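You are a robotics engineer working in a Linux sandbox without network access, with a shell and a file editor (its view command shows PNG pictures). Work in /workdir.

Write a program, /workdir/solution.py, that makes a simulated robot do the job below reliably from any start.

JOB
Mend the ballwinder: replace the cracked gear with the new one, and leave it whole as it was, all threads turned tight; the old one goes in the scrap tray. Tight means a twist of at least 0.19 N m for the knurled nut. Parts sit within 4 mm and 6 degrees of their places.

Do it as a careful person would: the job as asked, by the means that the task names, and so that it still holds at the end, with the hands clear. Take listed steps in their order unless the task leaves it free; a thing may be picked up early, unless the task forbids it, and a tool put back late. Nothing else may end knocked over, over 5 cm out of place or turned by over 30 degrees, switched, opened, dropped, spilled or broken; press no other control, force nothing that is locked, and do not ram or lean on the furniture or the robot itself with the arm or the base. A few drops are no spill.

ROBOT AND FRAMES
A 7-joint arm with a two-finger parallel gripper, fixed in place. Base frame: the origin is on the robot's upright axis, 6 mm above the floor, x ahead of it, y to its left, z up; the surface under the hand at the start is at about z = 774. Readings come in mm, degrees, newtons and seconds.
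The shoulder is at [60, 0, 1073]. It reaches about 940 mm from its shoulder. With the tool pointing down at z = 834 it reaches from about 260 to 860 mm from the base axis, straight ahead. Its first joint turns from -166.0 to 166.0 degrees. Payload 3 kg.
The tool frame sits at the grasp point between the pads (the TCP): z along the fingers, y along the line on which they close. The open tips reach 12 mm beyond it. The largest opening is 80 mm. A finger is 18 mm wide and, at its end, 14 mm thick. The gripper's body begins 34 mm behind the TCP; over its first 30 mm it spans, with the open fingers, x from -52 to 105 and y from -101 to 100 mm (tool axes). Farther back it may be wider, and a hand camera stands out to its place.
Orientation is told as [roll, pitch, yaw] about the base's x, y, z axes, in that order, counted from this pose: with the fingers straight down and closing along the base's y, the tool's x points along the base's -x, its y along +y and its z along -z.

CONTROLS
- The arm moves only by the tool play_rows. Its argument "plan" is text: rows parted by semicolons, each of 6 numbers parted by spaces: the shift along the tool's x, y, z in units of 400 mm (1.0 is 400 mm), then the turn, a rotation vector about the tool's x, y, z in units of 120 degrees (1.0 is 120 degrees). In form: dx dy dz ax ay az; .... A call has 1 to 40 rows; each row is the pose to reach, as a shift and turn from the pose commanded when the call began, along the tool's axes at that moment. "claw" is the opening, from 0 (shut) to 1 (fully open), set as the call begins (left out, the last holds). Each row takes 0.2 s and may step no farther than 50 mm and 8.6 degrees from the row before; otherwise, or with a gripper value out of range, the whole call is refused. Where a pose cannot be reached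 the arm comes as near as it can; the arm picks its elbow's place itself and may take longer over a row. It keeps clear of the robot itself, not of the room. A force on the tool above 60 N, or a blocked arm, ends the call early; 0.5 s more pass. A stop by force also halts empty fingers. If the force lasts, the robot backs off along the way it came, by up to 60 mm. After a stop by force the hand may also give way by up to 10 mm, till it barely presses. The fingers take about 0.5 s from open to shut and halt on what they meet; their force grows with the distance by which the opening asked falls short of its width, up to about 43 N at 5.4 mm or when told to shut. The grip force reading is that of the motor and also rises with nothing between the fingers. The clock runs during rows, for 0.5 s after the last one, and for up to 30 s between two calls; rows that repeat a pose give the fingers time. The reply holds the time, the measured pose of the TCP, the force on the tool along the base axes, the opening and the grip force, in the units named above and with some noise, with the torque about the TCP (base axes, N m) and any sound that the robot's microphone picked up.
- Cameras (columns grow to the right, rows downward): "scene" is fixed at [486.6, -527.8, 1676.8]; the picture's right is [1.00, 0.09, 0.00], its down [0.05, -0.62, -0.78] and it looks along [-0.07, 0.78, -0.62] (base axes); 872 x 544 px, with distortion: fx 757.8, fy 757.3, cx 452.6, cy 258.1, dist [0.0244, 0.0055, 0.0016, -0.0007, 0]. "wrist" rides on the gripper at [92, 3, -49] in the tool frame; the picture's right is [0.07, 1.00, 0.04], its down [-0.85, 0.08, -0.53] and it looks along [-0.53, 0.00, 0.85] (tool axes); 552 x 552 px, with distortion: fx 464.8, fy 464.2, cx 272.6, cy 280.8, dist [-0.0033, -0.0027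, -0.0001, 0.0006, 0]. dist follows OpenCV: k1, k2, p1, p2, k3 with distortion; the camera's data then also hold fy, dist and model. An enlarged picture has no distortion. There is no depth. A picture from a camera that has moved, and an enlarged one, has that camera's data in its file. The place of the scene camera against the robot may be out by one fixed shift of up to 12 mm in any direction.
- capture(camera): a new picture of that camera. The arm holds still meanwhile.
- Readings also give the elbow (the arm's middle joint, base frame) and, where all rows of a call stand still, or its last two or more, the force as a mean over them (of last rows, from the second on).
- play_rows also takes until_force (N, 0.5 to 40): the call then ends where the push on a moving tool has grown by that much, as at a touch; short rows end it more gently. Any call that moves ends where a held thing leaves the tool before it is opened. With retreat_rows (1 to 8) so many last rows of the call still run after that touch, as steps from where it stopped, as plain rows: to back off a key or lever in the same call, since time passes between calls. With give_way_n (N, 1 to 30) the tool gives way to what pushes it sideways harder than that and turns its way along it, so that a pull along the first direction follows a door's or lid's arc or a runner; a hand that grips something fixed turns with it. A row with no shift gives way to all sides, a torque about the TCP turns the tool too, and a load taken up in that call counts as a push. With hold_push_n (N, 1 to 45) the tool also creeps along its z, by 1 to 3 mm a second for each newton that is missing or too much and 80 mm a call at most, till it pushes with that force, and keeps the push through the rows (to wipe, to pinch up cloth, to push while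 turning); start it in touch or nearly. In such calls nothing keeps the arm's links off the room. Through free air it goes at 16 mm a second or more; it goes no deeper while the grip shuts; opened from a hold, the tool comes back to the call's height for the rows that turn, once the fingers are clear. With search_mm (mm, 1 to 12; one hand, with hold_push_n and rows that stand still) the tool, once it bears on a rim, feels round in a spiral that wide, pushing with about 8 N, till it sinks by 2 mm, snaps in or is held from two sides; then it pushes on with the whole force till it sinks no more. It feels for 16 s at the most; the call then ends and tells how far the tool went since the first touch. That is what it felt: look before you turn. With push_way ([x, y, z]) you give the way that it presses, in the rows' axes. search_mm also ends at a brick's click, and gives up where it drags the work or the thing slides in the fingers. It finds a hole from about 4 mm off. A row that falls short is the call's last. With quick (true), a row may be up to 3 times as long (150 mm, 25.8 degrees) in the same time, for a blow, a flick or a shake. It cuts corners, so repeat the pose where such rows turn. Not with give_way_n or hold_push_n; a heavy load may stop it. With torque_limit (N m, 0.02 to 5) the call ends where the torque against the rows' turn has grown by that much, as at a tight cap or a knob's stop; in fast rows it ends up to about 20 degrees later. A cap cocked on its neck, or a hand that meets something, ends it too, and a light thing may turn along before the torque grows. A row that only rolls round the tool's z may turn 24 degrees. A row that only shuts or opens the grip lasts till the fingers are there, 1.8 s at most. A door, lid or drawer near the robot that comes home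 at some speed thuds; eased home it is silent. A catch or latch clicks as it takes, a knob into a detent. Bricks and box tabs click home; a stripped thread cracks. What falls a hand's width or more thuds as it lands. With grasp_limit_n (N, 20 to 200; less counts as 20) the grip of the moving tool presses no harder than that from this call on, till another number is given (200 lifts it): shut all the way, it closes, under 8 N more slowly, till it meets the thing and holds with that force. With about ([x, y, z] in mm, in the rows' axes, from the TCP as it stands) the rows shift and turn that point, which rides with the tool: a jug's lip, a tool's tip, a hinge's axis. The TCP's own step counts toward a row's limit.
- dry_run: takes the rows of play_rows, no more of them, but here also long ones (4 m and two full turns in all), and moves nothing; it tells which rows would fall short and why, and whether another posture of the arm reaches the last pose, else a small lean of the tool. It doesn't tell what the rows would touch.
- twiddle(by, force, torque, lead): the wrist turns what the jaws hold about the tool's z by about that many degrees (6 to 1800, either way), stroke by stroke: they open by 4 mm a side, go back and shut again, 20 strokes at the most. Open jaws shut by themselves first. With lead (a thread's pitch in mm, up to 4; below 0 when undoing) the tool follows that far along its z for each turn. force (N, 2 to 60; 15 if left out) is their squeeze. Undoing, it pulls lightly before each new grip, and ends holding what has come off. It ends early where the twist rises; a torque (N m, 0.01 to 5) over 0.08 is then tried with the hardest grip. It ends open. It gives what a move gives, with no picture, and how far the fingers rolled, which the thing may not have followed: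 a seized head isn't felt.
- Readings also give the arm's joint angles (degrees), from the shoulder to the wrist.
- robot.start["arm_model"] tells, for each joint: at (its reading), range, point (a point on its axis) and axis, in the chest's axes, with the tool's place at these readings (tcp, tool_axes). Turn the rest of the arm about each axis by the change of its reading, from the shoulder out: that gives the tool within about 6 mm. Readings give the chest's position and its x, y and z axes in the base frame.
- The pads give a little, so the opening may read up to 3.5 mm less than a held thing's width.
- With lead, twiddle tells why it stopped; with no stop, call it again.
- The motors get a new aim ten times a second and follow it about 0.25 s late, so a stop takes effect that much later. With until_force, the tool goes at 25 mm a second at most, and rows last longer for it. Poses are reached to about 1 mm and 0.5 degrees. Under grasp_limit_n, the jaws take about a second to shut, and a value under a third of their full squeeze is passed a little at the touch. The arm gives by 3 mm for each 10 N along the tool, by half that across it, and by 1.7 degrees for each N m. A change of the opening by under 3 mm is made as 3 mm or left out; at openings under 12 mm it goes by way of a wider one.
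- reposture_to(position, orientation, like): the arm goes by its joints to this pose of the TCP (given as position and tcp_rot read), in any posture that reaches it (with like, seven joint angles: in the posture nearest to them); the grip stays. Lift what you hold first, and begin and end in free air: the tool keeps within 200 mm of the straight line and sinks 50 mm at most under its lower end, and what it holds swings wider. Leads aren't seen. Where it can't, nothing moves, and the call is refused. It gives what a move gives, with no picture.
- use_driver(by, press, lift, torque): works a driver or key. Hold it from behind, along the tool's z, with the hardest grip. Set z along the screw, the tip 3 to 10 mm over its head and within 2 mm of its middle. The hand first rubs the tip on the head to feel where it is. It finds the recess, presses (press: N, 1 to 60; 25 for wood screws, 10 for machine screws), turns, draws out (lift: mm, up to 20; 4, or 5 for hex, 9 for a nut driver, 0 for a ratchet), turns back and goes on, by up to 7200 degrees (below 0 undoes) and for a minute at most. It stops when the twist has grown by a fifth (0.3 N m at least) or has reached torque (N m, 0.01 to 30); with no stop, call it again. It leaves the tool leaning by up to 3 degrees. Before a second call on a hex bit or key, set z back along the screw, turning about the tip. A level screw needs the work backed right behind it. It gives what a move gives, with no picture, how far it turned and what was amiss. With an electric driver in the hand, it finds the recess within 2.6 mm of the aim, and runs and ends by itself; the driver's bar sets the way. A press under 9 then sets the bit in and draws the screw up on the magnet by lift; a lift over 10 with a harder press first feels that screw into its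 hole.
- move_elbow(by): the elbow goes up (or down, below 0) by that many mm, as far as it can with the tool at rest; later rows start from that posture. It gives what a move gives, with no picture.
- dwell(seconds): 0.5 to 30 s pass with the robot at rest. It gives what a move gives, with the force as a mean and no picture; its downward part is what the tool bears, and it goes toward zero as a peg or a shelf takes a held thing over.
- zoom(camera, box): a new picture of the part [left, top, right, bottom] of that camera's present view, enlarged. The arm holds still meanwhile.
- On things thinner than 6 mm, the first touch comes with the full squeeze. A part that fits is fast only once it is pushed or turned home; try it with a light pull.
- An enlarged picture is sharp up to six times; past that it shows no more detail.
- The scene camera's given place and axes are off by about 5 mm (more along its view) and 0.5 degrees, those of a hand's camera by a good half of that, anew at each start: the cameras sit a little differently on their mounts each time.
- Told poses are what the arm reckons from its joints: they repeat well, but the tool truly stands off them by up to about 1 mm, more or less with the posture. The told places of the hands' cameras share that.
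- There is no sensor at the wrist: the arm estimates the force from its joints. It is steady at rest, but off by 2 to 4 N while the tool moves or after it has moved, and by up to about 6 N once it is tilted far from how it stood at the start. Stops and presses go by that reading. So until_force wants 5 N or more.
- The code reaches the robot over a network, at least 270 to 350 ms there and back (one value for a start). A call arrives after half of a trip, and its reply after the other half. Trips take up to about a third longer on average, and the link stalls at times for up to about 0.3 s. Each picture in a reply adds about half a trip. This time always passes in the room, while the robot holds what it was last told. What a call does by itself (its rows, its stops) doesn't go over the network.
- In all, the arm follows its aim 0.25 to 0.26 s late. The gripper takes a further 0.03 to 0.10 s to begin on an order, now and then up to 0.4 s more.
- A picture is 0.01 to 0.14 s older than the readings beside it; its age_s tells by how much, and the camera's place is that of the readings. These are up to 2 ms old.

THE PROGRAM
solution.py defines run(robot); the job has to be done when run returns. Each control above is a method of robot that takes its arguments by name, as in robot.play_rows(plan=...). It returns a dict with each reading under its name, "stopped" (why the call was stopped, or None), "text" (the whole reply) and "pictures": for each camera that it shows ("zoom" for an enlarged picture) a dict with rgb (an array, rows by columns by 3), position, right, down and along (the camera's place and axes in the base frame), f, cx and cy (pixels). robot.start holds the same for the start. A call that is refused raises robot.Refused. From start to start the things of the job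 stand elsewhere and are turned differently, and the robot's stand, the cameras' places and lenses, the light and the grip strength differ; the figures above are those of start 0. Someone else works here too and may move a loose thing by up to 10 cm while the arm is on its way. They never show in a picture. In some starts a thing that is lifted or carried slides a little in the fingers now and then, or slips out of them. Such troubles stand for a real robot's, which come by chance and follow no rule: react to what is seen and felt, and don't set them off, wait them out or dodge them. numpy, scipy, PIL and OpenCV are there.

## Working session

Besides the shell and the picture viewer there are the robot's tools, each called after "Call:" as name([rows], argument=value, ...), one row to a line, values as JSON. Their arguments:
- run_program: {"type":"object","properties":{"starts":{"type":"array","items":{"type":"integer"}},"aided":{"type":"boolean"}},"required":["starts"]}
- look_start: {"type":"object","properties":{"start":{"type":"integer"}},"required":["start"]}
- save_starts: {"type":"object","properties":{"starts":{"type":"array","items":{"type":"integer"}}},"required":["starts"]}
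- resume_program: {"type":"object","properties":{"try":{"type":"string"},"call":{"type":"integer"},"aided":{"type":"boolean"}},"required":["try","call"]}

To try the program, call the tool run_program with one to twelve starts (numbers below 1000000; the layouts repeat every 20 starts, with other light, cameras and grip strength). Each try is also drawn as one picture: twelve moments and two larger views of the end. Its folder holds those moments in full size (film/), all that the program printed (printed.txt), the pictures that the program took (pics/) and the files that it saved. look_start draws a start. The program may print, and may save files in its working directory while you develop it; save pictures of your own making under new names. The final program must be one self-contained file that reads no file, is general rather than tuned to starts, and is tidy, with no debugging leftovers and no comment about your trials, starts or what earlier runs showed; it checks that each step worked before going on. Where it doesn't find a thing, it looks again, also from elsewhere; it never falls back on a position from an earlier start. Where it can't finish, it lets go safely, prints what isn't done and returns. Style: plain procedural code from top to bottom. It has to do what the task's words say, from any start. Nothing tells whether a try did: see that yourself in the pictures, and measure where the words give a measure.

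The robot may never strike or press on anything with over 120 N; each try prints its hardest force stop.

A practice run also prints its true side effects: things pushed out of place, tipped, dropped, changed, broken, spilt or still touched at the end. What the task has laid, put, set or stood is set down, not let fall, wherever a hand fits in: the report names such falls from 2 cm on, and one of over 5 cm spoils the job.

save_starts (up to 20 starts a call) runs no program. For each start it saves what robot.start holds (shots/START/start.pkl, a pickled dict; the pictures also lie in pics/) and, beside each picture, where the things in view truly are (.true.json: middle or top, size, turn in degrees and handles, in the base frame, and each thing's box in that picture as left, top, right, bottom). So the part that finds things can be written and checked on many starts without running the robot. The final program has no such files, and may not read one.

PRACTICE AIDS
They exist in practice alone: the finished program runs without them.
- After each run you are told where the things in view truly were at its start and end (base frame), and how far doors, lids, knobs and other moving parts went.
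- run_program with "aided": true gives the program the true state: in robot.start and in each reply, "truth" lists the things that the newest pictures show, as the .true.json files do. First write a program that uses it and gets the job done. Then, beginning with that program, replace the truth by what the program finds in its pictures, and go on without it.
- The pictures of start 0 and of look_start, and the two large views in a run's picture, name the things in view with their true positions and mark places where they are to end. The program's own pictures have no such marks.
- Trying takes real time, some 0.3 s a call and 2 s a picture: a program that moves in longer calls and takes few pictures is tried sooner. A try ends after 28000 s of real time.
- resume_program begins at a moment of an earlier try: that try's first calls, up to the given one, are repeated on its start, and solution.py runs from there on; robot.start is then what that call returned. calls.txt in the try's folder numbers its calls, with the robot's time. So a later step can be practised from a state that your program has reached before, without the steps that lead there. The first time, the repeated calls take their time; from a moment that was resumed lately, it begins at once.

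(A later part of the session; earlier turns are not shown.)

```bash
cd /workdir && cat src/a_geom.py src/b_parts.py src/c_vision.py
```

```text
"""Mends the ballwinder: takes it apart, scraps the cracked gear, fits the new one and puts it together again.

Things are found by laying the outlines of simple models on the edges in the wrist camera's pictures. Poses are
4 x 4 matrices in the base frame, in mm. All that is known at a moment is kept in the dict called job.
"""
import itertools

import cv2
import numpy as np
from scipy.ndimage import maximum_filter1d
from scipy.optimize import least_squares
from scipy.spatial.transform import Rotation

UP = np.array([0.0, 0.0, 1.0])
FINGERS_DOWN = np.diag([-1.0, 1.0, -1.0])


# ---------------------------------------------------------------- frames

def turn(axis, degrees):
    return Rotation.from_euler(axis, degrees, degrees=True).as_matrix()


def frame(place=(0, 0, 0), axes=np.eye(3)):
    pose = np.eye(4)
    pose[:3, :3], pose[:3, 3] = axes, place
    return pose


def level(place, yaw):
    return frame(place, turn('z', yaw))


def apply(pose, points):
    return np.asarray(points, float) @ pose[:3, :3].T + pose[:3, 3]


def nudged(pose, change):
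    """The pose shifted by change[:3] (mm) and turned in place by change[3:] (degrees)."""
    spin = Rotation.from_rotvec(change[3:6], degrees=True).as_matrix()
    return frame(pose[:3, 3] + change[:3], spin @ pose[:3, :3])


def raised(pose, height):
    return frame(height * UP) @ pose


def spun(pose, degrees):
    return frame(pose[:3, 3], turn('z', degrees) @ pose[:3, :3])


def difference(pose, other):
    """The shift and turn that nudge the other pose into this one."""
    spin = Rotation.from_matrix(pose[:3, :3] @ other[:3, :3].T).as_rotvec(degrees=True)
    return np.r_[pose[:3, 3] - other[:3, 3], spin]


def distance(pose, other):
    return np.linalg.norm(pose[:3, 3] - other[:3, 3])


def nearest_on(path, pose):
    """The pose that is nearest to this one on the straight lines between the path's poses."""
    spans = [(start, difference(end, start)) for start, end in zip(path, path[1:])]
    feet = [nudged(start, span * np.clip(difference(pose, start) @ span / (span @ span + 1e-9), 0, 1))
            for start, span in spans]
    return min(feet, key=lambda foot: np.linalg.norm(difference(foot, pose)))


def yaw_of(pose):
    return np.degrees(np.arctan2(pose[1, 0], pose[0, 0]))


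def tilt_of(pose):
    return np.degrees(np.arccos(np.clip(pose[2, 2], -1, 1)))


def wrap(angle, period=360.0):
    return (angle + period / 2) % period - period / 2


def unit(vectors):
    return vectors / np.maximum(np.linalg.norm(vectors, axis=-1, keepdims=True), 1e-9)


# ---------------------------------------------------------------- shapes

def circle(radius, z, x=0.0, y=0.0):
    angles = np.linspace(0, 2 * np.pi, 36, endpoint=False)
    return np.c_[x + radius * np.cos(angles), y + radius * np.sin(angles), np.full(36, z)]


def rectangle(x0, x1, y0, y1, z):
    return np.array([[x0, y0, z], [x1, y0, z], [x1, y1, z], [x0, y1, z]], float)


def solid(low, high, creases='top side'):
    """A convex body between two outlines. Edges that aren't creases show only against the background."""
    count = len(low)
    low_next, high_next = np.roll(low, -1, 0), np.roll(high, -1, 0)
    side = unit(np.cross(low_next - low, high - low))
    up = np.tile(UP, (count, 1))
    normals = np.vstack([side, UP, -UP])
    return dict(start=np.vstack([low, high, low]), end=np.vstack([low_next, high_next, high]),
                left=np.vstack([side, side, side]), right=np.vstack([-up, up, np.roll(side, 1, 0)]),
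                crease=np.repeat([True, 'top' in creases, 'side' in creases], count),
                bodies=[(normals, np.sum(normals * np.vstack([low, high[0], low[0]]), 1))])


def cone(r0, r1, z0, z1, x=0.0, y=0.0, creases='top'):
    return solid(circle(r0, z0, x, y), circle(r1, z1, x, y), creases)


def block(x0, x1, y0, y1, z0, z1, creases='top side'):
    return solid(rectangle(x0, x1, y0, y1, z0), rectangle(x0, x1, y0, y1, z1), creases)


def rim(outline, facing=UP):
    """The edge of a hole in a flat face."""
    face = np.tile(facing, (len(outline), 1))
    return dict(start=outline, end=np.roll(outline, -1, 0), left=face, right=face,
                crease=np.ones(len(outline), bool), bodies=[])


def placed(shape, pose):
    scale = np.linalg.norm(pose[:3, 0])
    axes, place = pose[:3, :3] / scale, pose[:3, 3]
    return dict(start=apply(pose, shape['start']), end=apply(pose, shape['end']),
                left=shape['left'] @ axes.T, right=shape['right'] @ axes.T, crease=shape['crease'],
                bodies=[(normals @ axes.T, scale * reach + normals @ axes.T @ place)
                        for normals, reach in shape['bodies']])


def joined(*shapes):
    whole = {key: np.concatenate([shape[key] for shape in shapes]) for key in shapes[0] if key != 'bodies'}
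    return dict(whole, bodies=[body for shape in shapes for body in shape['bodies']])


def screen(shape):
    """The shape as something that only hides what lies behind it."""
    return {key: value if key == 'bodies' else value[:0] for key, value in shape.items()}


def clearances(bodies, points):
    """About how far each point lies outside of each body."""
    return np.array([(points @ normals.T - reach).max(-1) for normals, reach in bodies])


def headroom(bodies, points, margin):
    """How far the points can sink until one of them is only the margin away from a body."""
    room = np.inf
    for normals, reach in bodies:
        slope = np.where(abs(normals[:, 2]) < 1e-9, 1e-9, normals[:, 2])
        cuts = (points @ normals.T - reach - margin) / slope
        top, bottom = cuts[:, slope > 0].max(1), cuts[:, slope < 0].min(1)
        room = top[top < bottom].min(initial=room)
    return room


# ---------------------------------------------------------------- the ballwinder's parts
# Sizes are in mm for a winder of nominal size; the true scale is measured by the camera. Each part's
# frame is at the middle of its foot. The winder's is under the cover's middle, x from crank to spool.

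CRANK_X, GEAR_X, SPOOL_X = -48.2, 9.7, 48.2
SPOOL_TOP = 120.8
TOOTH_PITCH = 18.0
THREAD_LEAD = 1.0
SEATED, ON_THREAD = 2.5, 9.0  # how far over its seat a part may seem to be, and a nut that has just been started
BOARD_HEIGHT = 24.0
TABLE_HEIGHT = 774.0  # only to aim the first look


def tooth_outline(width, z):
    half = np.array([[20.5, 1.85 * width, z], [23.5, 1.6 * width, z], [26.0, 0.6 * width, z]])
    return np.vstack([half * [1, -1, 1], half[::-1]])


TOOTH = joined(solid(tooth_outline(0.36, 0), tooth_outline(1, 1.9), ''),
               solid(tooth_outline(1, 1.9), tooth_outline(1, 5.7), ''),
               solid(tooth_outline(1, 5.7), tooth_outline(0.36, 7.6), ''))
GEAR_BLANK = joined(screen(cone(21, 21, 0, 7.6)), rim(circle(21, 7.6)), cone(8.6, 8.6, 7.6, 20.1, creases=''),
                    cone(8.6, 7.7, 20.1, 21), rim(circle(4, 21)), rim(circle(21, 0), -UP), rim(circle(4.5, 0), -UP))
GEAR = joined(GEAR_BLANK, *[placed(TOOTH, level((0, 0, 0), angle)) for angle in np.arange(9, 360, TOOTH_PITCH)])
COVER = joined(block(-90, 90, -42.1, 42.1, 0.5, 3), block(-5.4, 5.4, -20.2, 20.2, 3, 14.8),
               rim(circle(11.5, 3, CRANK_X)), rim(circle(11.5, 3, SPOOL_X)))
SPOOL = joined(cone(26.9, 26.9, 0, 3.7), cone(18.2, 15.4, 3.7, 74.5, creases=''), cone(15.4, 13.5, 74.5, 78.5),
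               rim(circle(9, 0), -UP))
CRANK = joined(block(-12.5, 12.5, -12.5, 12.5, 0, 9.5), rim(rectangle(-7.4, 7.4, -7.4, 7.4, 9.5)),
               block(-57.4, -12.5, -6.5, 6.5, 1.1, 8.8), cone(7.5, 7.5, 8.8, 32.7, -49.9, creases=''),
               cone(7.5, 5.7, 32.7, 35.5, -49.9), rim(rectangle(-7.4, 7.4, -7.4, 7.4, 0), -UP))
NUT = joined(cone(8.1, 8.1, 0, 6.9), cone(13.6, 13.6, 6.9, 15.8, creases=''), cone(13.2, 12.5, 15.8, 17.3),
             rim(circle(3.1, 17.3)), rim(circle(3.1, 0), -UP))
CASE = joined(block(-95.4, 118.8, -45.8, 45.8, 0, 13, ''),
              block(-90, 90, -42.1, -39.4, 13, 38.2), block(-90, 90, 39.4, 42.1, 13, 38.2),
              block(-90, -87.3, -42.1, 42.1, 13, 38.2), block(87.3, 90, -42.1, 42.1, 13, 38.2),
              rim(circle(30.6, 23, CRANK_X)), screen(cone(30.6, 30.6, 15, 23, CRANK_X)),
              cone(10.6, 10.6, 23, 59, CRANK_X, creases=''), screen(cone(9.8, 8, 59, 69, CRANK_X)),
              cone(2.8, 2.8, 69, 80.5, CRANK_X, creases=''),
              cone(10.6, 10.6, 23, 41.2, SPOOL_X), cone(7.7, 7.7, 41.2, 63.3, SPOOL_X, creases=''),
              cone(7.7, 6, 63.3, 66.1, SPOOL_X), rim(circle(4, 66.1, SPOOL_X)))
YARN_GUIDE = cone(10, 10, 13, 83, 108, 30)
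TRAY = joined(rim(np.vstack([circle(10.5, 19, 29.5 * x, 29.5 * y)[np.arange(9 * k, 9 * k + 10, 3) % 36]
                             for k, (x, y) in enumerate([(1, 1), (-1, 1), (-1, -1), (1, -1)])])),
              rim(rectangle(-30, 30, -30, 30, 0), -UP),
              *[placed(screen(block(35, 38, -35, 35, 0, 17)), level((0, 0, 0), yaw)) for yaw in range(0, 360, 90)])

# seat: its place on the winder; pin: how far it has to rise from there to be free; grip: the height of the grasp
# point; width: what the pads hold there; across: the hand's yaw on it; period: a turn that leaves it alike;
# twists: the turns to try when it is held up on its way down the pin; berth: where along the front of the board it
# is best parked, and the length and depth of table that it needs.
GEAR_FACTS = dict(shape=GEAR_BLANK, seat=(GEAR_X, 0, 15.1), pin=25, grip=21.5, width=15.5, across=0,
                  period=TOOTH_PITCH, twists=(-5, 5, -10), berth=(250, 80, 80))
PARTS = {
    'spool': dict(shape=SPOOL, seat=(SPOOL_X, 0, 42.3), pin=25, grip=62, width=31.3, across=0,
                  period=10, twists=(-12, 12), berth=(145, 80, 80)),
    'nut': dict(shape=NUT, seat=(CRANK_X, 0, 69.3), pin=12, grip=17, width=25, across=0,
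                period=10, twists=(-20,), berth=(-260, 60, 60)),
    'crank': dict(shape=CRANK, seat=(CRANK_X, 0, 59.7), pin=22, grip=13.5, width=23.9, across=0,
                  period=360, twists=(-6, 6, -15, 15, -30, 30), berth=(-180, 80, 80)),
    'cover': dict(shape=COVER, seat=(0, 0, 38.4), pin=43, grip=16.8, width=10.5, across=90,
                  period=360, twists=(-1.5, 1.5), berth=(-20, 200, 110)),
    'old gear': GEAR_FACTS,
    'new gear': GEAR_FACTS,
}

# Where a part that has fallen over can be taken: the middle between the pads, the line on which they close (the
# part's y, turned about its x by a roll and then about its z by one of the yaws), and the width.
ALL_ROUND = range(0, 180, 15)
PINCHES = {
    'spool': [((0, 0, 60), 0, ALL_ROUND, 31.5), ((0, 0, 35), 0, ALL_ROUND, 33.3)],
    'nut': [((0, 0, 12), 0, ALL_ROUND, 25), ((0, 0, 8.6), 90, [0], 17)],
    'crank': [((0, 0, 5), 0, [0], 23.9), ((-50, 0, 25), 0, ALL_ROUND, 14.5), ((-28, 0, 5), 0, [0], 12.5),
              ((-28, 0, 5), 90, [0], 7.5), ((0, 0, 5), 90, [0], 9.3)],
    'cover': [((0, 0, 10), 0, [90], 10.5)],
    **dict.fromkeys(('old gear', 'new gear'), [((0, 0, 15), 0, ALL_ROUND, 15.5), ((0, 0, 4), 0, ALL_ROUND, 50.5),
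                                               ((0, 0, 10.5), 90, [0], 20.7)]),
}


def drooping(degrees):
    """The crank's pose on its seat, where without the nut its arm sinks."""
    return frame((0.15 * degrees, 0, 0.15 * degrees), turn('y', -degrees))


def shape_of(job, name, without=None):
    if name != 'winder':
        return TRAY if name == 'tray' else PARTS[name]['shape']
    shapes = {part: PARTS[part]['shape'] for part in job['fitted'] if part != without}
    if 'crank' in shapes and job['fitted'].get('nut') != 0:
        shapes['crank'] = placed(screen(CRANK), drooping(9))
    return joined(CASE, *[placed(shape, raised(frame(PARTS[part]['seat']), job['fitted'][part]))
                          for part, shape in shapes.items()])


def sized(job, pose):
    return pose @ np.diag([job['scale']] * 3 + [1.0])


def on_winder(job, place):
    return job['where']['winder'] @ frame(np.array(place) * job['scale'])


def seat_of(job, name):
    return on_winder(job, PARTS[name]['seat'])


def on_pin(job, name):
    return raised(seat_of(job, name), job['fitted'][name])


def bulk_of(job, name):
    return joined(GEAR_BLANK, cone(26, 26, 0, 7.6)) if 'gear' in name else shape_of(job, name)


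def corners_of(job, name, pose):
    return apply(sized(job, pose), bulk_of(job, name)['start'])


def resting(job, name, place, axes):
    """The pose of a thing, turned like this, that has its middle over the place and its lowest point at that height."""
    corners = corners_of(job, name, frame(axes=axes))
    return frame(place - np.r_[(corners.min(0) + corners.max(0))[:2] / 2, corners[:, 2].min()], axes)


def is_round(name):
    return name in PARTS and PARTS[name]['period'] < 90


def stands(job, pose):
    """Whether this is an upright pose on the table, on the board or in the tray."""
    return tilt_of(pose) < 6 and pose[2, 3] < job['board'][2, 3] + 10

# ---------------------------------------------------------------- matching shapes to pictures

def tool_pose(reading):
    return frame(reading['position'], turn('xyz', reading['tcp_rot']) @ FINGERS_DOWN)


def edge_maps(image):
    """For eight directions, how much of an edge lies within two pixels of each pixel (0 to 250)."""
    dx, dy = (cv2.Sobel(image, -1, *order, scale=1 / 8) for order in ((1, 0), (0, 1)))
    slopes = [np.linalg.norm(np.cos(a) * dx + np.sin(a) * dy, axis=2) for a in np.float32(np.arange(8) * np.pi / 8)]
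    clean = [np.maximum(slopes[k] - 1.5 * slopes[k - 4], 0) for k in range(8)]
    maps = [cv2.dilate(np.uint8(250 * edge ** 2 / (edge ** 2 + 12)), np.ones((3, 3))) for edge in clean]
    return np.pad([cv2.blur(edge, (3, 3)) for edge in maps], ((0, 0), (1, 1), (1, 1)), constant_values=50)


def take_picture(job, camera):
    picture, reading = job['robot'].capture(camera=camera)['pictures'][camera], job['reading']
    left, _, right = np.linalg.svd(np.c_[picture['right'], picture['down'], picture['along']])
    gap = reading['gripper_width'] / 2
    finger = solid(rectangle(-12, 12, gap - 0.5, gap + 30, -34), rectangle(-10, 10, gap - 0.5, gap + 16, 13))
    fingers = placed(joined(finger, placed(finger, level((0, 0, 0), 180))), tool_pose(reading))
    image = cv2.GaussianBlur(np.asarray(picture['rgb'], np.float32), (0, 0), 0.8)
    return dict(camera=camera, image=image, edges=edge_maps(image),
                told=frame(picture['position'], left @ right), hiding=fingers['bodies'],
                focal=np.array([picture['f'], picture.get('fy', picture['f'])]),
                centre=np.array([picture['cx'], picture['cy']]), dist=picture.get('dist', np.zeros(5)))


def shrunk(view, factor):
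    """The picture with fewer pixels, in which a rough pose is near enough to be found."""
    if factor > 0.95:
        return view
    image = cv2.resize(view['image'], None, fx=factor, fy=factor, interpolation=cv2.INTER_AREA)
    image = cv2.GaussianBlur(image, (0, 0), 0.81 - 0.8 * factor ** 2)
    return dict(view, image=image, edges=edge_maps(image), focal=view['focal'] * factor,
                centre=(view['centre'] + 0.5) * factor - 0.5)


def eye_of(job, view):
    return view['told'] @ job['mount'] if view['camera'] == 'wrist' else view['told']


def project(job, view, points):
    eye = eye_of(job, view)
    local = (points - eye[:3, 3]) @ eye[:3, :3]
    depth = np.maximum(local[..., 2], 1.0)
    x, y = local[..., 0] / depth, local[..., 1] / depth
    k1, k2, p1, p2, _ = view['dist']
    r2 = np.minimum(x * x + y * y, 1.0)
    gain = 1 + k1 * r2 + k2 * r2 * r2 + np.clip(2 * (p1 * y + p2 * x), -0.1, 0.1)
    return np.stack([x * gain + p2 * r2, y * gain + p1 * r2], -1) * view['focal'] + view['centre']


def in_picture(view, pixels, margin=3):
    return np.all((pixels > margin) & (pixels < np.array(view['image'].shape[1::-1]) - 1 - margin), -1)


def hidden(bodies, points, eye):
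    behind = np.zeros(len(points), bool)
    for normals, reach in bodies:
        slope = (eye - points) @ normals.T
        cut = (reach - 0.1 - points @ normals.T) / np.where(abs(slope) < 1e-9, 1e-9, slope)
        behind |= np.where(slope < 0, cut, 0).max(1, initial=0) < np.where(slope >= 0, cut, 1).min(1, initial=1)
    return behind


def behind(job, view, shape, pose):
    """The same picture, knowing that this shape hides a part of it."""
    return dict(view, hiding=view['hiding'] + placed(screen(shape), sized(job, pose))['bodies'])


def in_sight(job, view, points):
    return in_picture(view, project(job, view, points)) & ~hidden(view['hiding'], points, eye_of(job, view)[:3, 3])


def colours_at(view, pixels):
    grid = pixels.astype(np.float32).reshape(len(pixels), -1, 2)
    colours = cv2.remap(view['image'], grid, None, cv2.INTER_CUBIC, borderMode=cv2.BORDER_REPLICATE)
    return colours.reshape(*pixels.shape[:-1], 3)


def outline(job, view, shape, pose, count=600, whole=False):
    """Points spread over the edges that the shape shows, and those edges' normals in the picture. Unless the
    whole is asked for, only the points that are in the picture and not behind something else."""
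    to_base = sized(job, pose)
    eye = apply(np.linalg.inv(to_base), eye_of(job, view)[:3, 3])
    left, right = (np.sum((eye - shape['start']) * shape[side], 1) > 0 for side in ('left', 'right'))
    shown = (left != right) | (left & shape['crease'])
    start, end = shape['start'][shown], shape['end'][shown]
    run_of = project(job, view, apply(to_base, end)) - project(job, view, apply(to_base, start))
    lengths = np.clip(np.linalg.norm(run_of, axis=1), 1e-6, 900)
    total = np.cumsum(lengths)
    marks = np.arange(0, total[-1], max(2.5, total[-1] / count))
    edge = np.searchsorted(total, marks)
    points = end[edge] + (start - end)[edge] * ((total[edge] - marks) / lengths[edge])[:, None]
    seen = (whole or in_sight(job, view, apply(to_base, points))) & ~hidden(shape['bodies'], points, eye)
    return points[seen], (unit(run_of)[edge, ::-1] * [-1, 1])[seen]


def edge_shares(job, view, points, normals, shifts, count):
    """For each shift, how well some of an outline's points then lie on the picture's edges."""
    eye, maps, every = eye_of(job, view), view['edges'], max(1, len(points) // count)
    local = np.float32((points[::every] - eye[:3, 3]) @ eye[:3, :3]).T[:, :, None]
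    local = local + np.float32(eye[:3, :3].T @ shifts.T)[:, None]
    depth = np.maximum(local[2], 1)
    columns, rows = (np.clip(local[k] / depth * float(view['focal'][k]) + float(view['centre'][k] + 1.5),
                             0, maps.shape[2 - k] - 1).astype(np.int32) for k in (0, 1))
    direction = np.int32(np.round(np.arctan2(normals[::every, 1:], normals[::every, :1]) * 8 / np.pi) % 8)
    found = maps.take((direction * maps.shape[1] + rows) * maps.shape[2] + columns)
    return found.mean(0, dtype=np.float32) / 250 - 0.5 / np.sqrt(len(points))


def search(job, views, shape, poses, shifts, keep):
    """The few poses, out of every pose with every shift, whose outline lies best on the pictures' edges."""
    found = []
    for pose in poses:
        outlines = [outline(job, view, shape, pose, 260, whole=shifts.max() > 20) for view in views]
        if min(len(points) for points, _ in outlines) < 12:
            continue
        left = shifts
        for count, survivors in ((20, 10 + len(shifts) // 20), (260, 1)):
            scores = sum(edge_shares(job, view, apply(sized(job, pose), points), normals, left, count)
                         for view, (points, normals) in zip(views, outlines))
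            left = left[np.argsort(-scores)[:survivors]]
        found.append((scores.max(), frame(left[0]) @ pose))
    best = []
    for _, pose in sorted(found, key=lambda item: -item[0]):
        if len(best) < keep and all(np.abs((pose - other)[:3] * [25, 25, 25, 1]).max() > 3 for other in best):
            best.append(pose)
    return best


def nearest_edges(view, pixels, normals, reach):
    """How far along each normal the likeliest edge lies, and how much it is to be trusted (0 to 1)."""
    steps = np.arange(-reach - 1.5, reach + 1.6, 0.5)
    lines = pixels[:, None] + normals[:, None] * steps[:, None]
    aside = (normals[:, ::-1] * [1, -1])[:, None]
    before, middle, after = (colours_at(view, lines + k * aside) for k in (-1, 0, 1))
    profile = (before + middle + after) / 3
    slope = np.linalg.norm(profile[:, 2:] - profile[:, :-2], axis=2)
    askew = np.linalg.norm(after - before, axis=2)[:, 2:-2] / 2
    low, peak, high = slope[:, :-2], slope[:, 1:-1], slope[:, 2:]
    strength = np.where((peak > low) & (peak >= high) & (peak > 1.7 * askew) & (peak > 1.5), peak, 0)
    offsets = steps[2:-2] + np.clip(0.25 * (low - high) / np.minimum(low - 2 * peak + high, -1e-6), -0.5, 0.5)
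    choice = np.arange(len(pixels)), np.argmax(strength ** 0.6 * np.exp(-2 * (offsets / reach) ** 2), 1)
    return offsets[choice], strength[choice] ** 2 / (strength[choice] ** 2 + 9)


def misfits(job, view, shape, trials, reach):
    """For the outline at the first pose: how its points move at the others, and the nearest edges."""
    points, normals = outline(job, view, shape, trials[0])
    if len(points) < 12:
        return np.zeros((0, len(trials) - 1)), np.zeros(0), np.zeros(0)
    pixels = np.array([project(job, view, apply(sized(job, trial), points)) for trial in trials])
    return np.sum((pixels[1:] - pixels[0]) * normals, 2).T, *nearest_edges(view, pixels[0], normals, reach)


def fit(job, views, shape, pose, spread, axes=np.eye(3)):
    """Slides the outline onto the pictures' edges; spread tells how freely each shift and turn (along the
    axes) may go. Gives the share of the outline that lies on an edge, and the pose."""
    basis = np.kron(np.eye(2), axes) * np.asarray(spread, float)
    change = np.zeros(6)
    for reach in (6, 4, 3, 2, 2):
        trials = [nudged(pose, basis @ (change + step)) for step in np.vstack([np.zeros(6), 0.01 * np.eye(6)])]
        rows, offsets, trust = map(np.concatenate, zip(*[misfits(job, view, shape, trials, reach) for view in views]))
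        if not len(rows):
            return 0.0, pose
        rows, step = rows / 0.01, np.zeros(6)
        for _ in range(5):
            weight = trust / (1 + ((offsets - rows @ step) / (0.4 * reach)) ** 2) ** 2
            step = np.linalg.solve(rows.T * weight @ rows + np.eye(6), rows.T @ (weight * offsets) - change)
        change += step
    return float(np.mean(trust * (abs(offsets - rows @ step) < 1))), nudged(pose, basis @ change)


def best_of(fits):
    return max(fits, key=lambda item: item[0], default=(0.0, None))


def share_in_sight(job, views, shape, pose):
    seen, whole = (sum(len(outline(job, view, shape, pose, whole=flag)[0]) for view in views) for flag in (False, True))
    return seen / whole


def square_grid(half, step):
    line = np.arange(-np.ceil(half / step), np.ceil(half / step) + 1) * step
    return np.stack(np.meshgrid(line, line, 0.0, indexing='ij'), -1).reshape(-1, 3)


def match(job, view, shape, guess, reach, swing, spread=(3, 3, 0.3, 0, 0, 3)):
    """Fits of the shape within reach (mm) and swing (degrees about the upright) of the guess."""
    step = 3.5 * np.linalg.norm(guess[:3, 3] - view['told'][:3, 3]) / view['focal'][0]
    radius = np.linalg.norm((shape['start'] @ guess[:3, :3].T)[:, :2], axis=1).max()
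    turns = np.linspace(-swing, swing, 1 + 2 * int(np.ceil(np.radians(swing) * radius / (1.8 * step))))
    tiles = square_grid(max(reach - 50, 0), 100)
    poses = [nudged(guess, np.r_[tile, 0, 0, angle]) for tile in tiles for angle in turns
             if in_picture(view, project(job, view, guess[:3, 3] + tile), -60)]
    rough = search(job, [view], shape, poses, square_grid(min(reach, 50), step), 2 if reach < 20 else 6)
    return [(quality * min(1, (4 if reach < 20 else 2) * share_in_sight(job, [view], shape, pose)), pose)
            for quality, pose in (fit(job, [view], shape, pose, spread) for pose in rough)]


def black_share(job, views, points):
    """The share of the points that look black or dark grey."""
    black = [False]
    for view in views:
        colours = colours_at(view, project(job, view, points))[in_sight(job, view, points)]
        light, white = colours.max(1), np.percentile(view['image'][::8, ::8], 95)
        black += list((light < 0.6 * white) & (colours.min(1) > 0.65 * light - 6))
    return np.mean(black)


def tooth_wave(job, view, pose, radius, teeth):
    """The ripple of light along a gear's teeth, as a complex number: angle 0 if one lies on the pose's x axis."""
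    angles = np.linspace(0, 2 * np.pi, 24 * teeth, endpoint=False)
    face = np.full(len(angles), 7.6 * (apply(np.linalg.inv(pose), view['told'][:3, 3])[2] > 0))
    wave = 0
    for ring in (radius - 1, radius, radius + 1):
        points = apply(sized(job, pose), np.c_[ring * np.cos(angles), ring * np.sin(angles), face])
        light = colours_at(view, project(job, view, points))[:, 0].clip(1).reshape(teeth, 24) ** 2
        seen = in_sight(job, view, points).reshape(teeth, 24).all(1, keepdims=True)
        wave += np.mean((seen * light / light.mean(1, keepdims=True)).ravel() * np.exp(1j * teeth * angles)) / 3
    return wave
```

```bash
cd /workdir && cat src/d_motion.py
```

```text
# ---------------------------------------------------------------- moving the arm

SHOULDER = np.array([60.0, 0.0, 1073.0])
FINGERTIP = 12.0
MOST_LEAN = 60
BLOCKED = 1000.0
# Points on the hand in the tool frame: the underside and the flanks of its body, the camera, and a lug opposite.
HAND = np.vstack([[(x, y, -34) for x in np.linspace(-32, 32, 10) for y in np.linspace(-101, 101, 21)],
                  [(x, y, z) for x in (-32, 32) for y in np.linspace(-101, 101, 15) for z in range(-50, -100, -15)],
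                  [(x, y, -38) for x in np.linspace(62, 106, 7) for y in np.linspace(-30, 30, 7)],
                  [(x, y, z) for x in (-53, 106) for y in np.linspace(-30, 30, 7) for z in (-47, -60, -75)]])


class Mishap(Exception):
    """A step did not work out."""


def hand(place, yaw):
    """Fingers down, with the wrist camera looking toward yaw."""
    return frame(place, turn('z', yaw) @ FINGERS_DOWN)


def hand_yaw(pose):
    return np.degrees(np.arctan2(-pose[0, 1], pose[1, 1]))


def bearing(pose):
    return np.degrees(np.arctan2(pose[1, 3] - SHOULDER[1], pose[0, 3] - SHOULDER[0]))


def wrist_of(pose):
    """The middle of the wrist joint, and the direction in which the hand's axis is set off from it."""
    root = pose @ frame(-207 * UP)
    forearm = turn('z', bearing(root)) @ (0.85, 0, -0.5)
    aside = unit(forearm - pose[:3, 2] * (forearm @ pose[:3, 2]))
    return root[:3, 3] - 88 * aside, aside


def wrist_turn(pose):
    """How far the last joint is from the middle of its range, which spans some 160 degrees either way."""
    x, y, _ = wrist_of(pose)[1] @ pose[:3, :3]
    return wrap(np.degrees(np.arctan2(-y, -x)) - 45)


def overreach(pose):
    return max(0.0, np.linalg.norm(wrist_of(pose)[0] - SHOULDER) - 690)


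def way(start, end, stride=40.0, twist=8.0):
    """Poses from start to end, with the wrist turning the way round that its range allows."""
    shift = end[:3, 3] - start[:3, 3]
    spin = wrist_turn(end) - wrist_turn(start) + wrap(bearing(end) - bearing(start))
    spin += wrap(hand_yaw(end) - hand_yaw(start) - spin)
    lean = difference(spun(end, -spin), start)[3:]
    count = int(np.ceil(max(np.linalg.norm(shift) / stride, (abs(spin) + np.linalg.norm(lean)) / twist, 1)))
    return [spun(nudged(start, part * np.r_[shift, lean]), part * spin) for part in np.arange(1, count + 1) / count]


def plan_of(job, poses):
    """Rows for these poses, as text, and by how many degrees each is turned from the present one."""
    steps = np.linalg.inv(job['aim']) @ np.array(poses)
    spins = Rotation.from_matrix(steps[:, :3, :3]).as_rotvec(degrees=True)
    rows = [' '.join(f'{value:.6f}' for value in row) for row in np.c_[steps[:, :3, 3] / 400, spins / 120]]
    return rows, np.linalg.norm(spins, axis=1)


def play(job, poses, **options):
    """Leads the tool through the poses. Tells whether it was stopped on the way."""
    stopped = False
    while poses and not stopped:
        rows, turns = plan_of(job, poses[:40])
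        count = 1 + np.argmax(np.r_[turns[:-1] > 155, True])
        try:
            reading = job['reading'] = job['robot'].play_rows(plan='; '.join(rows[:count]), **options)
        except job['robot'].Refused as refusal:
            raise Mishap(f'a move was refused: {refusal}') from refusal
        stopped = bool(reading['stopped']) or 'out of reach' in reading['text']
        if stopped and "on the row's line" in reading['text']:
            job['aim'] = nearest_on([job['aim']] + poses[:count], tool_pose(reading))
        else:
            job['aim'] = tool_pose(reading) if stopped else poses[count - 1]
        name, poses = job['held'], poses[count:]
        if name and reading['gripper_width'] < 0.3 * PARTS[name]['width']:
            job['held'], job['where'][name] = None, tool_pose(reading) @ job['grip']
            raise Mishap(f'the {name} slipped out of the fingers')
    return stopped


def trim(job):
    """In free air, draws the pose that is taken to be commanded toward the measured one, so that errors don't add up."""
    job['aim'] = nudged(job['aim'], 0.3 * difference(tool_pose(job['reading']), job['aim']))


def set_jaws(job, gap, force=200):
    play(job, [job['aim']], claw=min(gap / 80, 1.0), grasp_limit_n=force)
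    return job['reading']['gripper_width']


def feel(job, goal, force=8, stride=2.0):
    """Goes slowly toward the goal. Tells whether something was in the way."""
    return play(job, way(job['aim'], goal, stride), until_force=force)


def load(job):
    """The downward pull on the tool (N), from the force reading and from how far the arm gives."""
    return ((job['aim'][2, 3] - job['reading']['position'][2]) / 0.3 - job['reading']['wrist_force'][2]) / 2


def comes_free(job, rise, force, stride):
    """Pulls gently upward. Tells whether the gripped part came along by itself; if not, the pull is taken back."""
    start = job['aim']
    if not all(feel(job, raised(start, rise), force, stride) for _ in range(2)) and load(job) < 4.5:
        return True
    play(job, way(job['aim'], start, 3))
    return False


def lower(job, goal, slow, beyond):
    """Comes straight down on the goal, gently for the last slow mm, and goes on until it touches or is beyond
    mm lower. Gives the height left over the goal."""
    top = raised(goal, job['aim'][2, 3] - goal[2, 3])
    near = raised(goal, min(slow, top[2, 3] - goal[2, 3]))
    play(job, way(job['aim'], top, 5) + way(top, near, 5) + way(near, raised(goal, -beyond), 2), until_force=8)
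    return job['aim'][2, 3] - goal[2, 3]


def hand_points(pose, gap):
    fingers = [(x, side * (gap / 2 + share * (17 - z / 4)), z) for x in (-9, 0, 9) for side in (-1, 1)
               for share in (0, 0.5, 1) for z in range(12, -30, -5)]
    return apply(pose, np.vstack([HAND, fingers]))


def above(job, pose):
    """The pose raised until the hand and what it holds pass over the winder."""
    lowest = hand_points(pose, 80)[:, 2].min()
    if job['held']:
        lowest = min(lowest, corners_of(job, job['held'], pose @ job['grip'])[:, 2].min())
    top = corners_of(job, 'winder', job['where']['winder'])[:, 2].max()
    return raised(pose, max(0.0, top + 18 - lowest))


def in_reach(job, poses):
    return 'every row is in reach' in job['robot'].dry_run(plan='; '.join(plan_of(job, poses)[0]))['text']


def best_in_reach(job, choices):
    """Of choices that begin with a cost and a pose of the hand, the cheapest that the arm gets to."""
    for choice in sorted(choices, key=lambda choice: choice[0])[:40]:
        if in_reach(job, way(job['aim'], above(job, choice[1]), 100, 20) + [choice[1]]):
            return choice
    raise Mishap('the hand cannot get there')


def swung(heading, pitch):
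    """The hand's pose with the arm half stretched toward the heading and raised at the shoulder by the pitch."""
    return frame(SHOULDER, turn('yz', (-pitch, heading))) @ hand((560, 0, 80), 0)


def clear_mast(job):
    """If the arm is caught behind the camera mast of its own stand, swings it up and over to the front."""
    if in_reach(job, [swung(heading, 0) for heading in np.linspace(bearing(job['aim']), 60, 12)]):
        return
    for heading, pitch in ((160, 0), (160, 80), (110, 80), (60, 80), (60, 40), (60, 0)):
        try:
            job['reading'] = job['robot'].reposture_to(
                position=swung(heading, pitch)[:3, 3].tolist(), orientation=[0, -pitch, heading],
                like=[heading, -pitch, 0, 105, 0, 75, 0])
        except job['robot'].Refused as refusal:
            print(f'Trouble: a way over the mast was refused: {refusal}.')
        job['aim'] = tool_pose(job['reading'])


def low_way(job, goal, hover):
    """Poses that take the held part to over the goal, no higher than needed, so that it cannot fall far."""
    corners, bodies = corners_of(job, job['held'], job['grip']), obstacles(job, job['held'])
    part = list(itertools.product(*np.linspace(corners.min(0), corners.max(0), 10).T))
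    points = np.vstack([part, hand_points(np.eye(4), job['reading']['gripper_width'])])
    poses = [job['aim']] + way(job['aim'], goal, 15, 6)
    heights = maximum_filter1d([pose[2, 3] - headroom(bodies, apply(pose, points), 16) for pose in poses], 3)
    heights = np.minimum(heights, [above(job, raised(pose, -500))[2, 3] for pose in poses])
    heights = np.r_[job['aim'][2, 3], heights, above(job, goal)[2, 3] if hover else heights[-1]]
    heights = np.minimum(np.maximum.accumulate(heights), np.maximum.accumulate(heights[::-1])[::-1])
    return [raised(pose, height - pose[2, 3]) for pose, height in zip([poses[0], *poses, goal], heights)]


def travel(job, goal, hover=True, **options):
    """Through free air to above the goal. Unless it is to hover there, a hand with a part in it ends low."""
    if job['held'] and min(tilt_of(job['aim']), tilt_of(goal)) > 165:
        corners = low_way(job, goal, hover)
    else:
        corners = [job['aim'], above(job, job['aim']), above(job, goal)]
    poses = [pose for start, end in zip(corners, corners[1:]) if np.abs(difference(end, start)).max() > 0.01
             for pose in way(start, end, 20 if job['held'] else 40)]
    play(job, poses or [job['aim']], **options)
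    if job['reading']['stopped']:
        raise Mishap('the arm was stopped on its way')
    trim(job)


def back_off(job):
    """Rises gently out of the work."""
    feel(job, raised(job['aim'], 45 if job['held'] else 30), stride=5)
    travel(job, job['aim'])


def obstacles(job, without=None):
    """The bodies that the hand has to keep off: the table, the board, walls for what stands round it, the things."""
    x, y = job['board size'] / 2
    room = joined(block(-999, 999, -999, 999, -99, -BOARD_HEIGHT), block(-x, x, -y, y, -BOARD_HEIGHT, 0),
                  block(-999, 999, y + 70, 999, -99, 250),
                  *[block(*side, front, 999, -99, top) for side in ((-999, -x - 70), (x + 70, 999))
                    for front, top in ((-y, 120), (-999, 0))])
    things = [placed(room, job['board']),
              placed(joined(shape_of(job, 'winder', without), YARN_GUIDE), sized(job, job['where']['winder']))]
    things += [placed(bulk_of(job, name), sized(job, pose)) for name, pose in job['where'].items()
               if name not in ('winder', without, *job['fitted'])]
    return joined(*things)['bodies']


def awkwardness(job, bodies, pose, gap):
    """Next to nothing where hand and wrist are a centimetre clear of the bodies, the arm is at ease and nothing has
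    gone wrong before; more than BLOCKED where they would touch."""
    arm = np.vstack([apply(pose, np.outer(range(-120, -270, -30), UP)), wrist_of(pose)[0]])
    room = np.c_[clearances(bodies, hand_points(pose, gap)), clearances(bodies, arm) - (50, 50, 55, 55, 55, 85)].min(1)
    outward = turn('z', bearing(pose))[:, 0] @ pose[:3, 2]
    return (np.sum((10 - room).clip(0) ** 2 + BLOCKED * (1 - room).clip(0)) + 2000 * max(0.0, outward - 0.6)
            + 5 * overreach(pose) + 100 * max(0.0, abs(wrist_turn(pose)) - 152)
            + 150 * sum(np.linalg.norm(np.delete(difference(pose, other), 2)) < 25 for other in job['failed'])
            + 0.02 * abs(wrist_turn(pose) - wrist_turn(job['aim'])))


def opening(job, name):
    return PARTS[name]['width'] * job['scale'] + (10 if name == 'nut' else 16)


def usual_grip(job, name):
    """A part's pose in the tool frame."""
    height = (PARTS[name]['grip'] - FINGERTIP) * job['scale'] + FINGERTIP
    return np.linalg.inv(hand(height * UP, PARTS[name]['across']))


def hand_on(job, name, pose, grip):
    """The handiest pose of the hand that has the part at this pose, or turned so that it is alike."""
    bodies = obstacles(job, name)
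    return min((spun(pose, angle) @ np.linalg.inv(grip) for angle in np.arange(0, 360, PARTS[name]['period'])),
               key=lambda tool: awkwardness(job, bodies, tool, opening(job, name)))


def is_handy(job, name):
    """Whether the usual grip gets at a part."""
    if name in job['fitted'] or not stands(job, job['where'][name]):
        return name in job['fitted']
    tool = hand_on(job, name, raised(job['where'][name], 4), usual_grip(job, name))
    return awkwardness(job, obstacles(job, name), tool, opening(job, name)) < BLOCKED


def righted(job, name, grip):
    """The pose nearest to upright in which a part, held like this, meets level ground before the hand does."""
    poses = [(frame(axes=turn('y', lean) @ FINGERS_DOWN) @ grip, abs(lean)) for lean in range(-MOST_LEAN, MOST_LEAN + 1, 5)]
    for pose, _ in sorted(poses, key=lambda item: tilt_of(item[0]) + item[1] / 10):
        pose = resting(job, name, np.zeros(3), spun(pose, -yaw_of(pose))[:3, :3])
        if hand_points(pose @ np.linalg.inv(grip), 40)[:, 2].min() > 1:
            break
    return pose


def pinches(job, name):
    """Ways to take a part as it lies, each as its cost, the hand's pose and the width held. Those that get it nearest
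    to upright cost least."""
    bodies, choices = obstacles(job), []
    for point, roll, yaws, width in PINCHES[name]:
        for yaw, lean, flip, depth in itertools.product(yaws, range(0, 360, 6), (0, 180), (5, 2)):
            axes = turn('yxz', (lean, roll, yaw)) @ turn('z', flip)
            held = frame(np.array(point) * job['scale'] - (FINGERTIP - depth) * axes[:, 2], axes)
            tool, gap = job['where'][name] @ held, width * job['scale'] + 10
            if tilt_of(tool) < 179 - MOST_LEAN or abs(tool[2, 1]) > 0.5:
                continue
            cost = max(awkwardness(job, bodies, raised(tool, rise), gap) for rise in (0, 10, 25))
            if cost < BLOCKED:
                cost += 8 * tilt_of(righted(job, name, np.linalg.inv(held))) - 50 * depth
                choices.append((cost + 100 * abs(tool[2, 1]) - tilt_of(tool) / 5, tool, gap - 10))
    return choices
```

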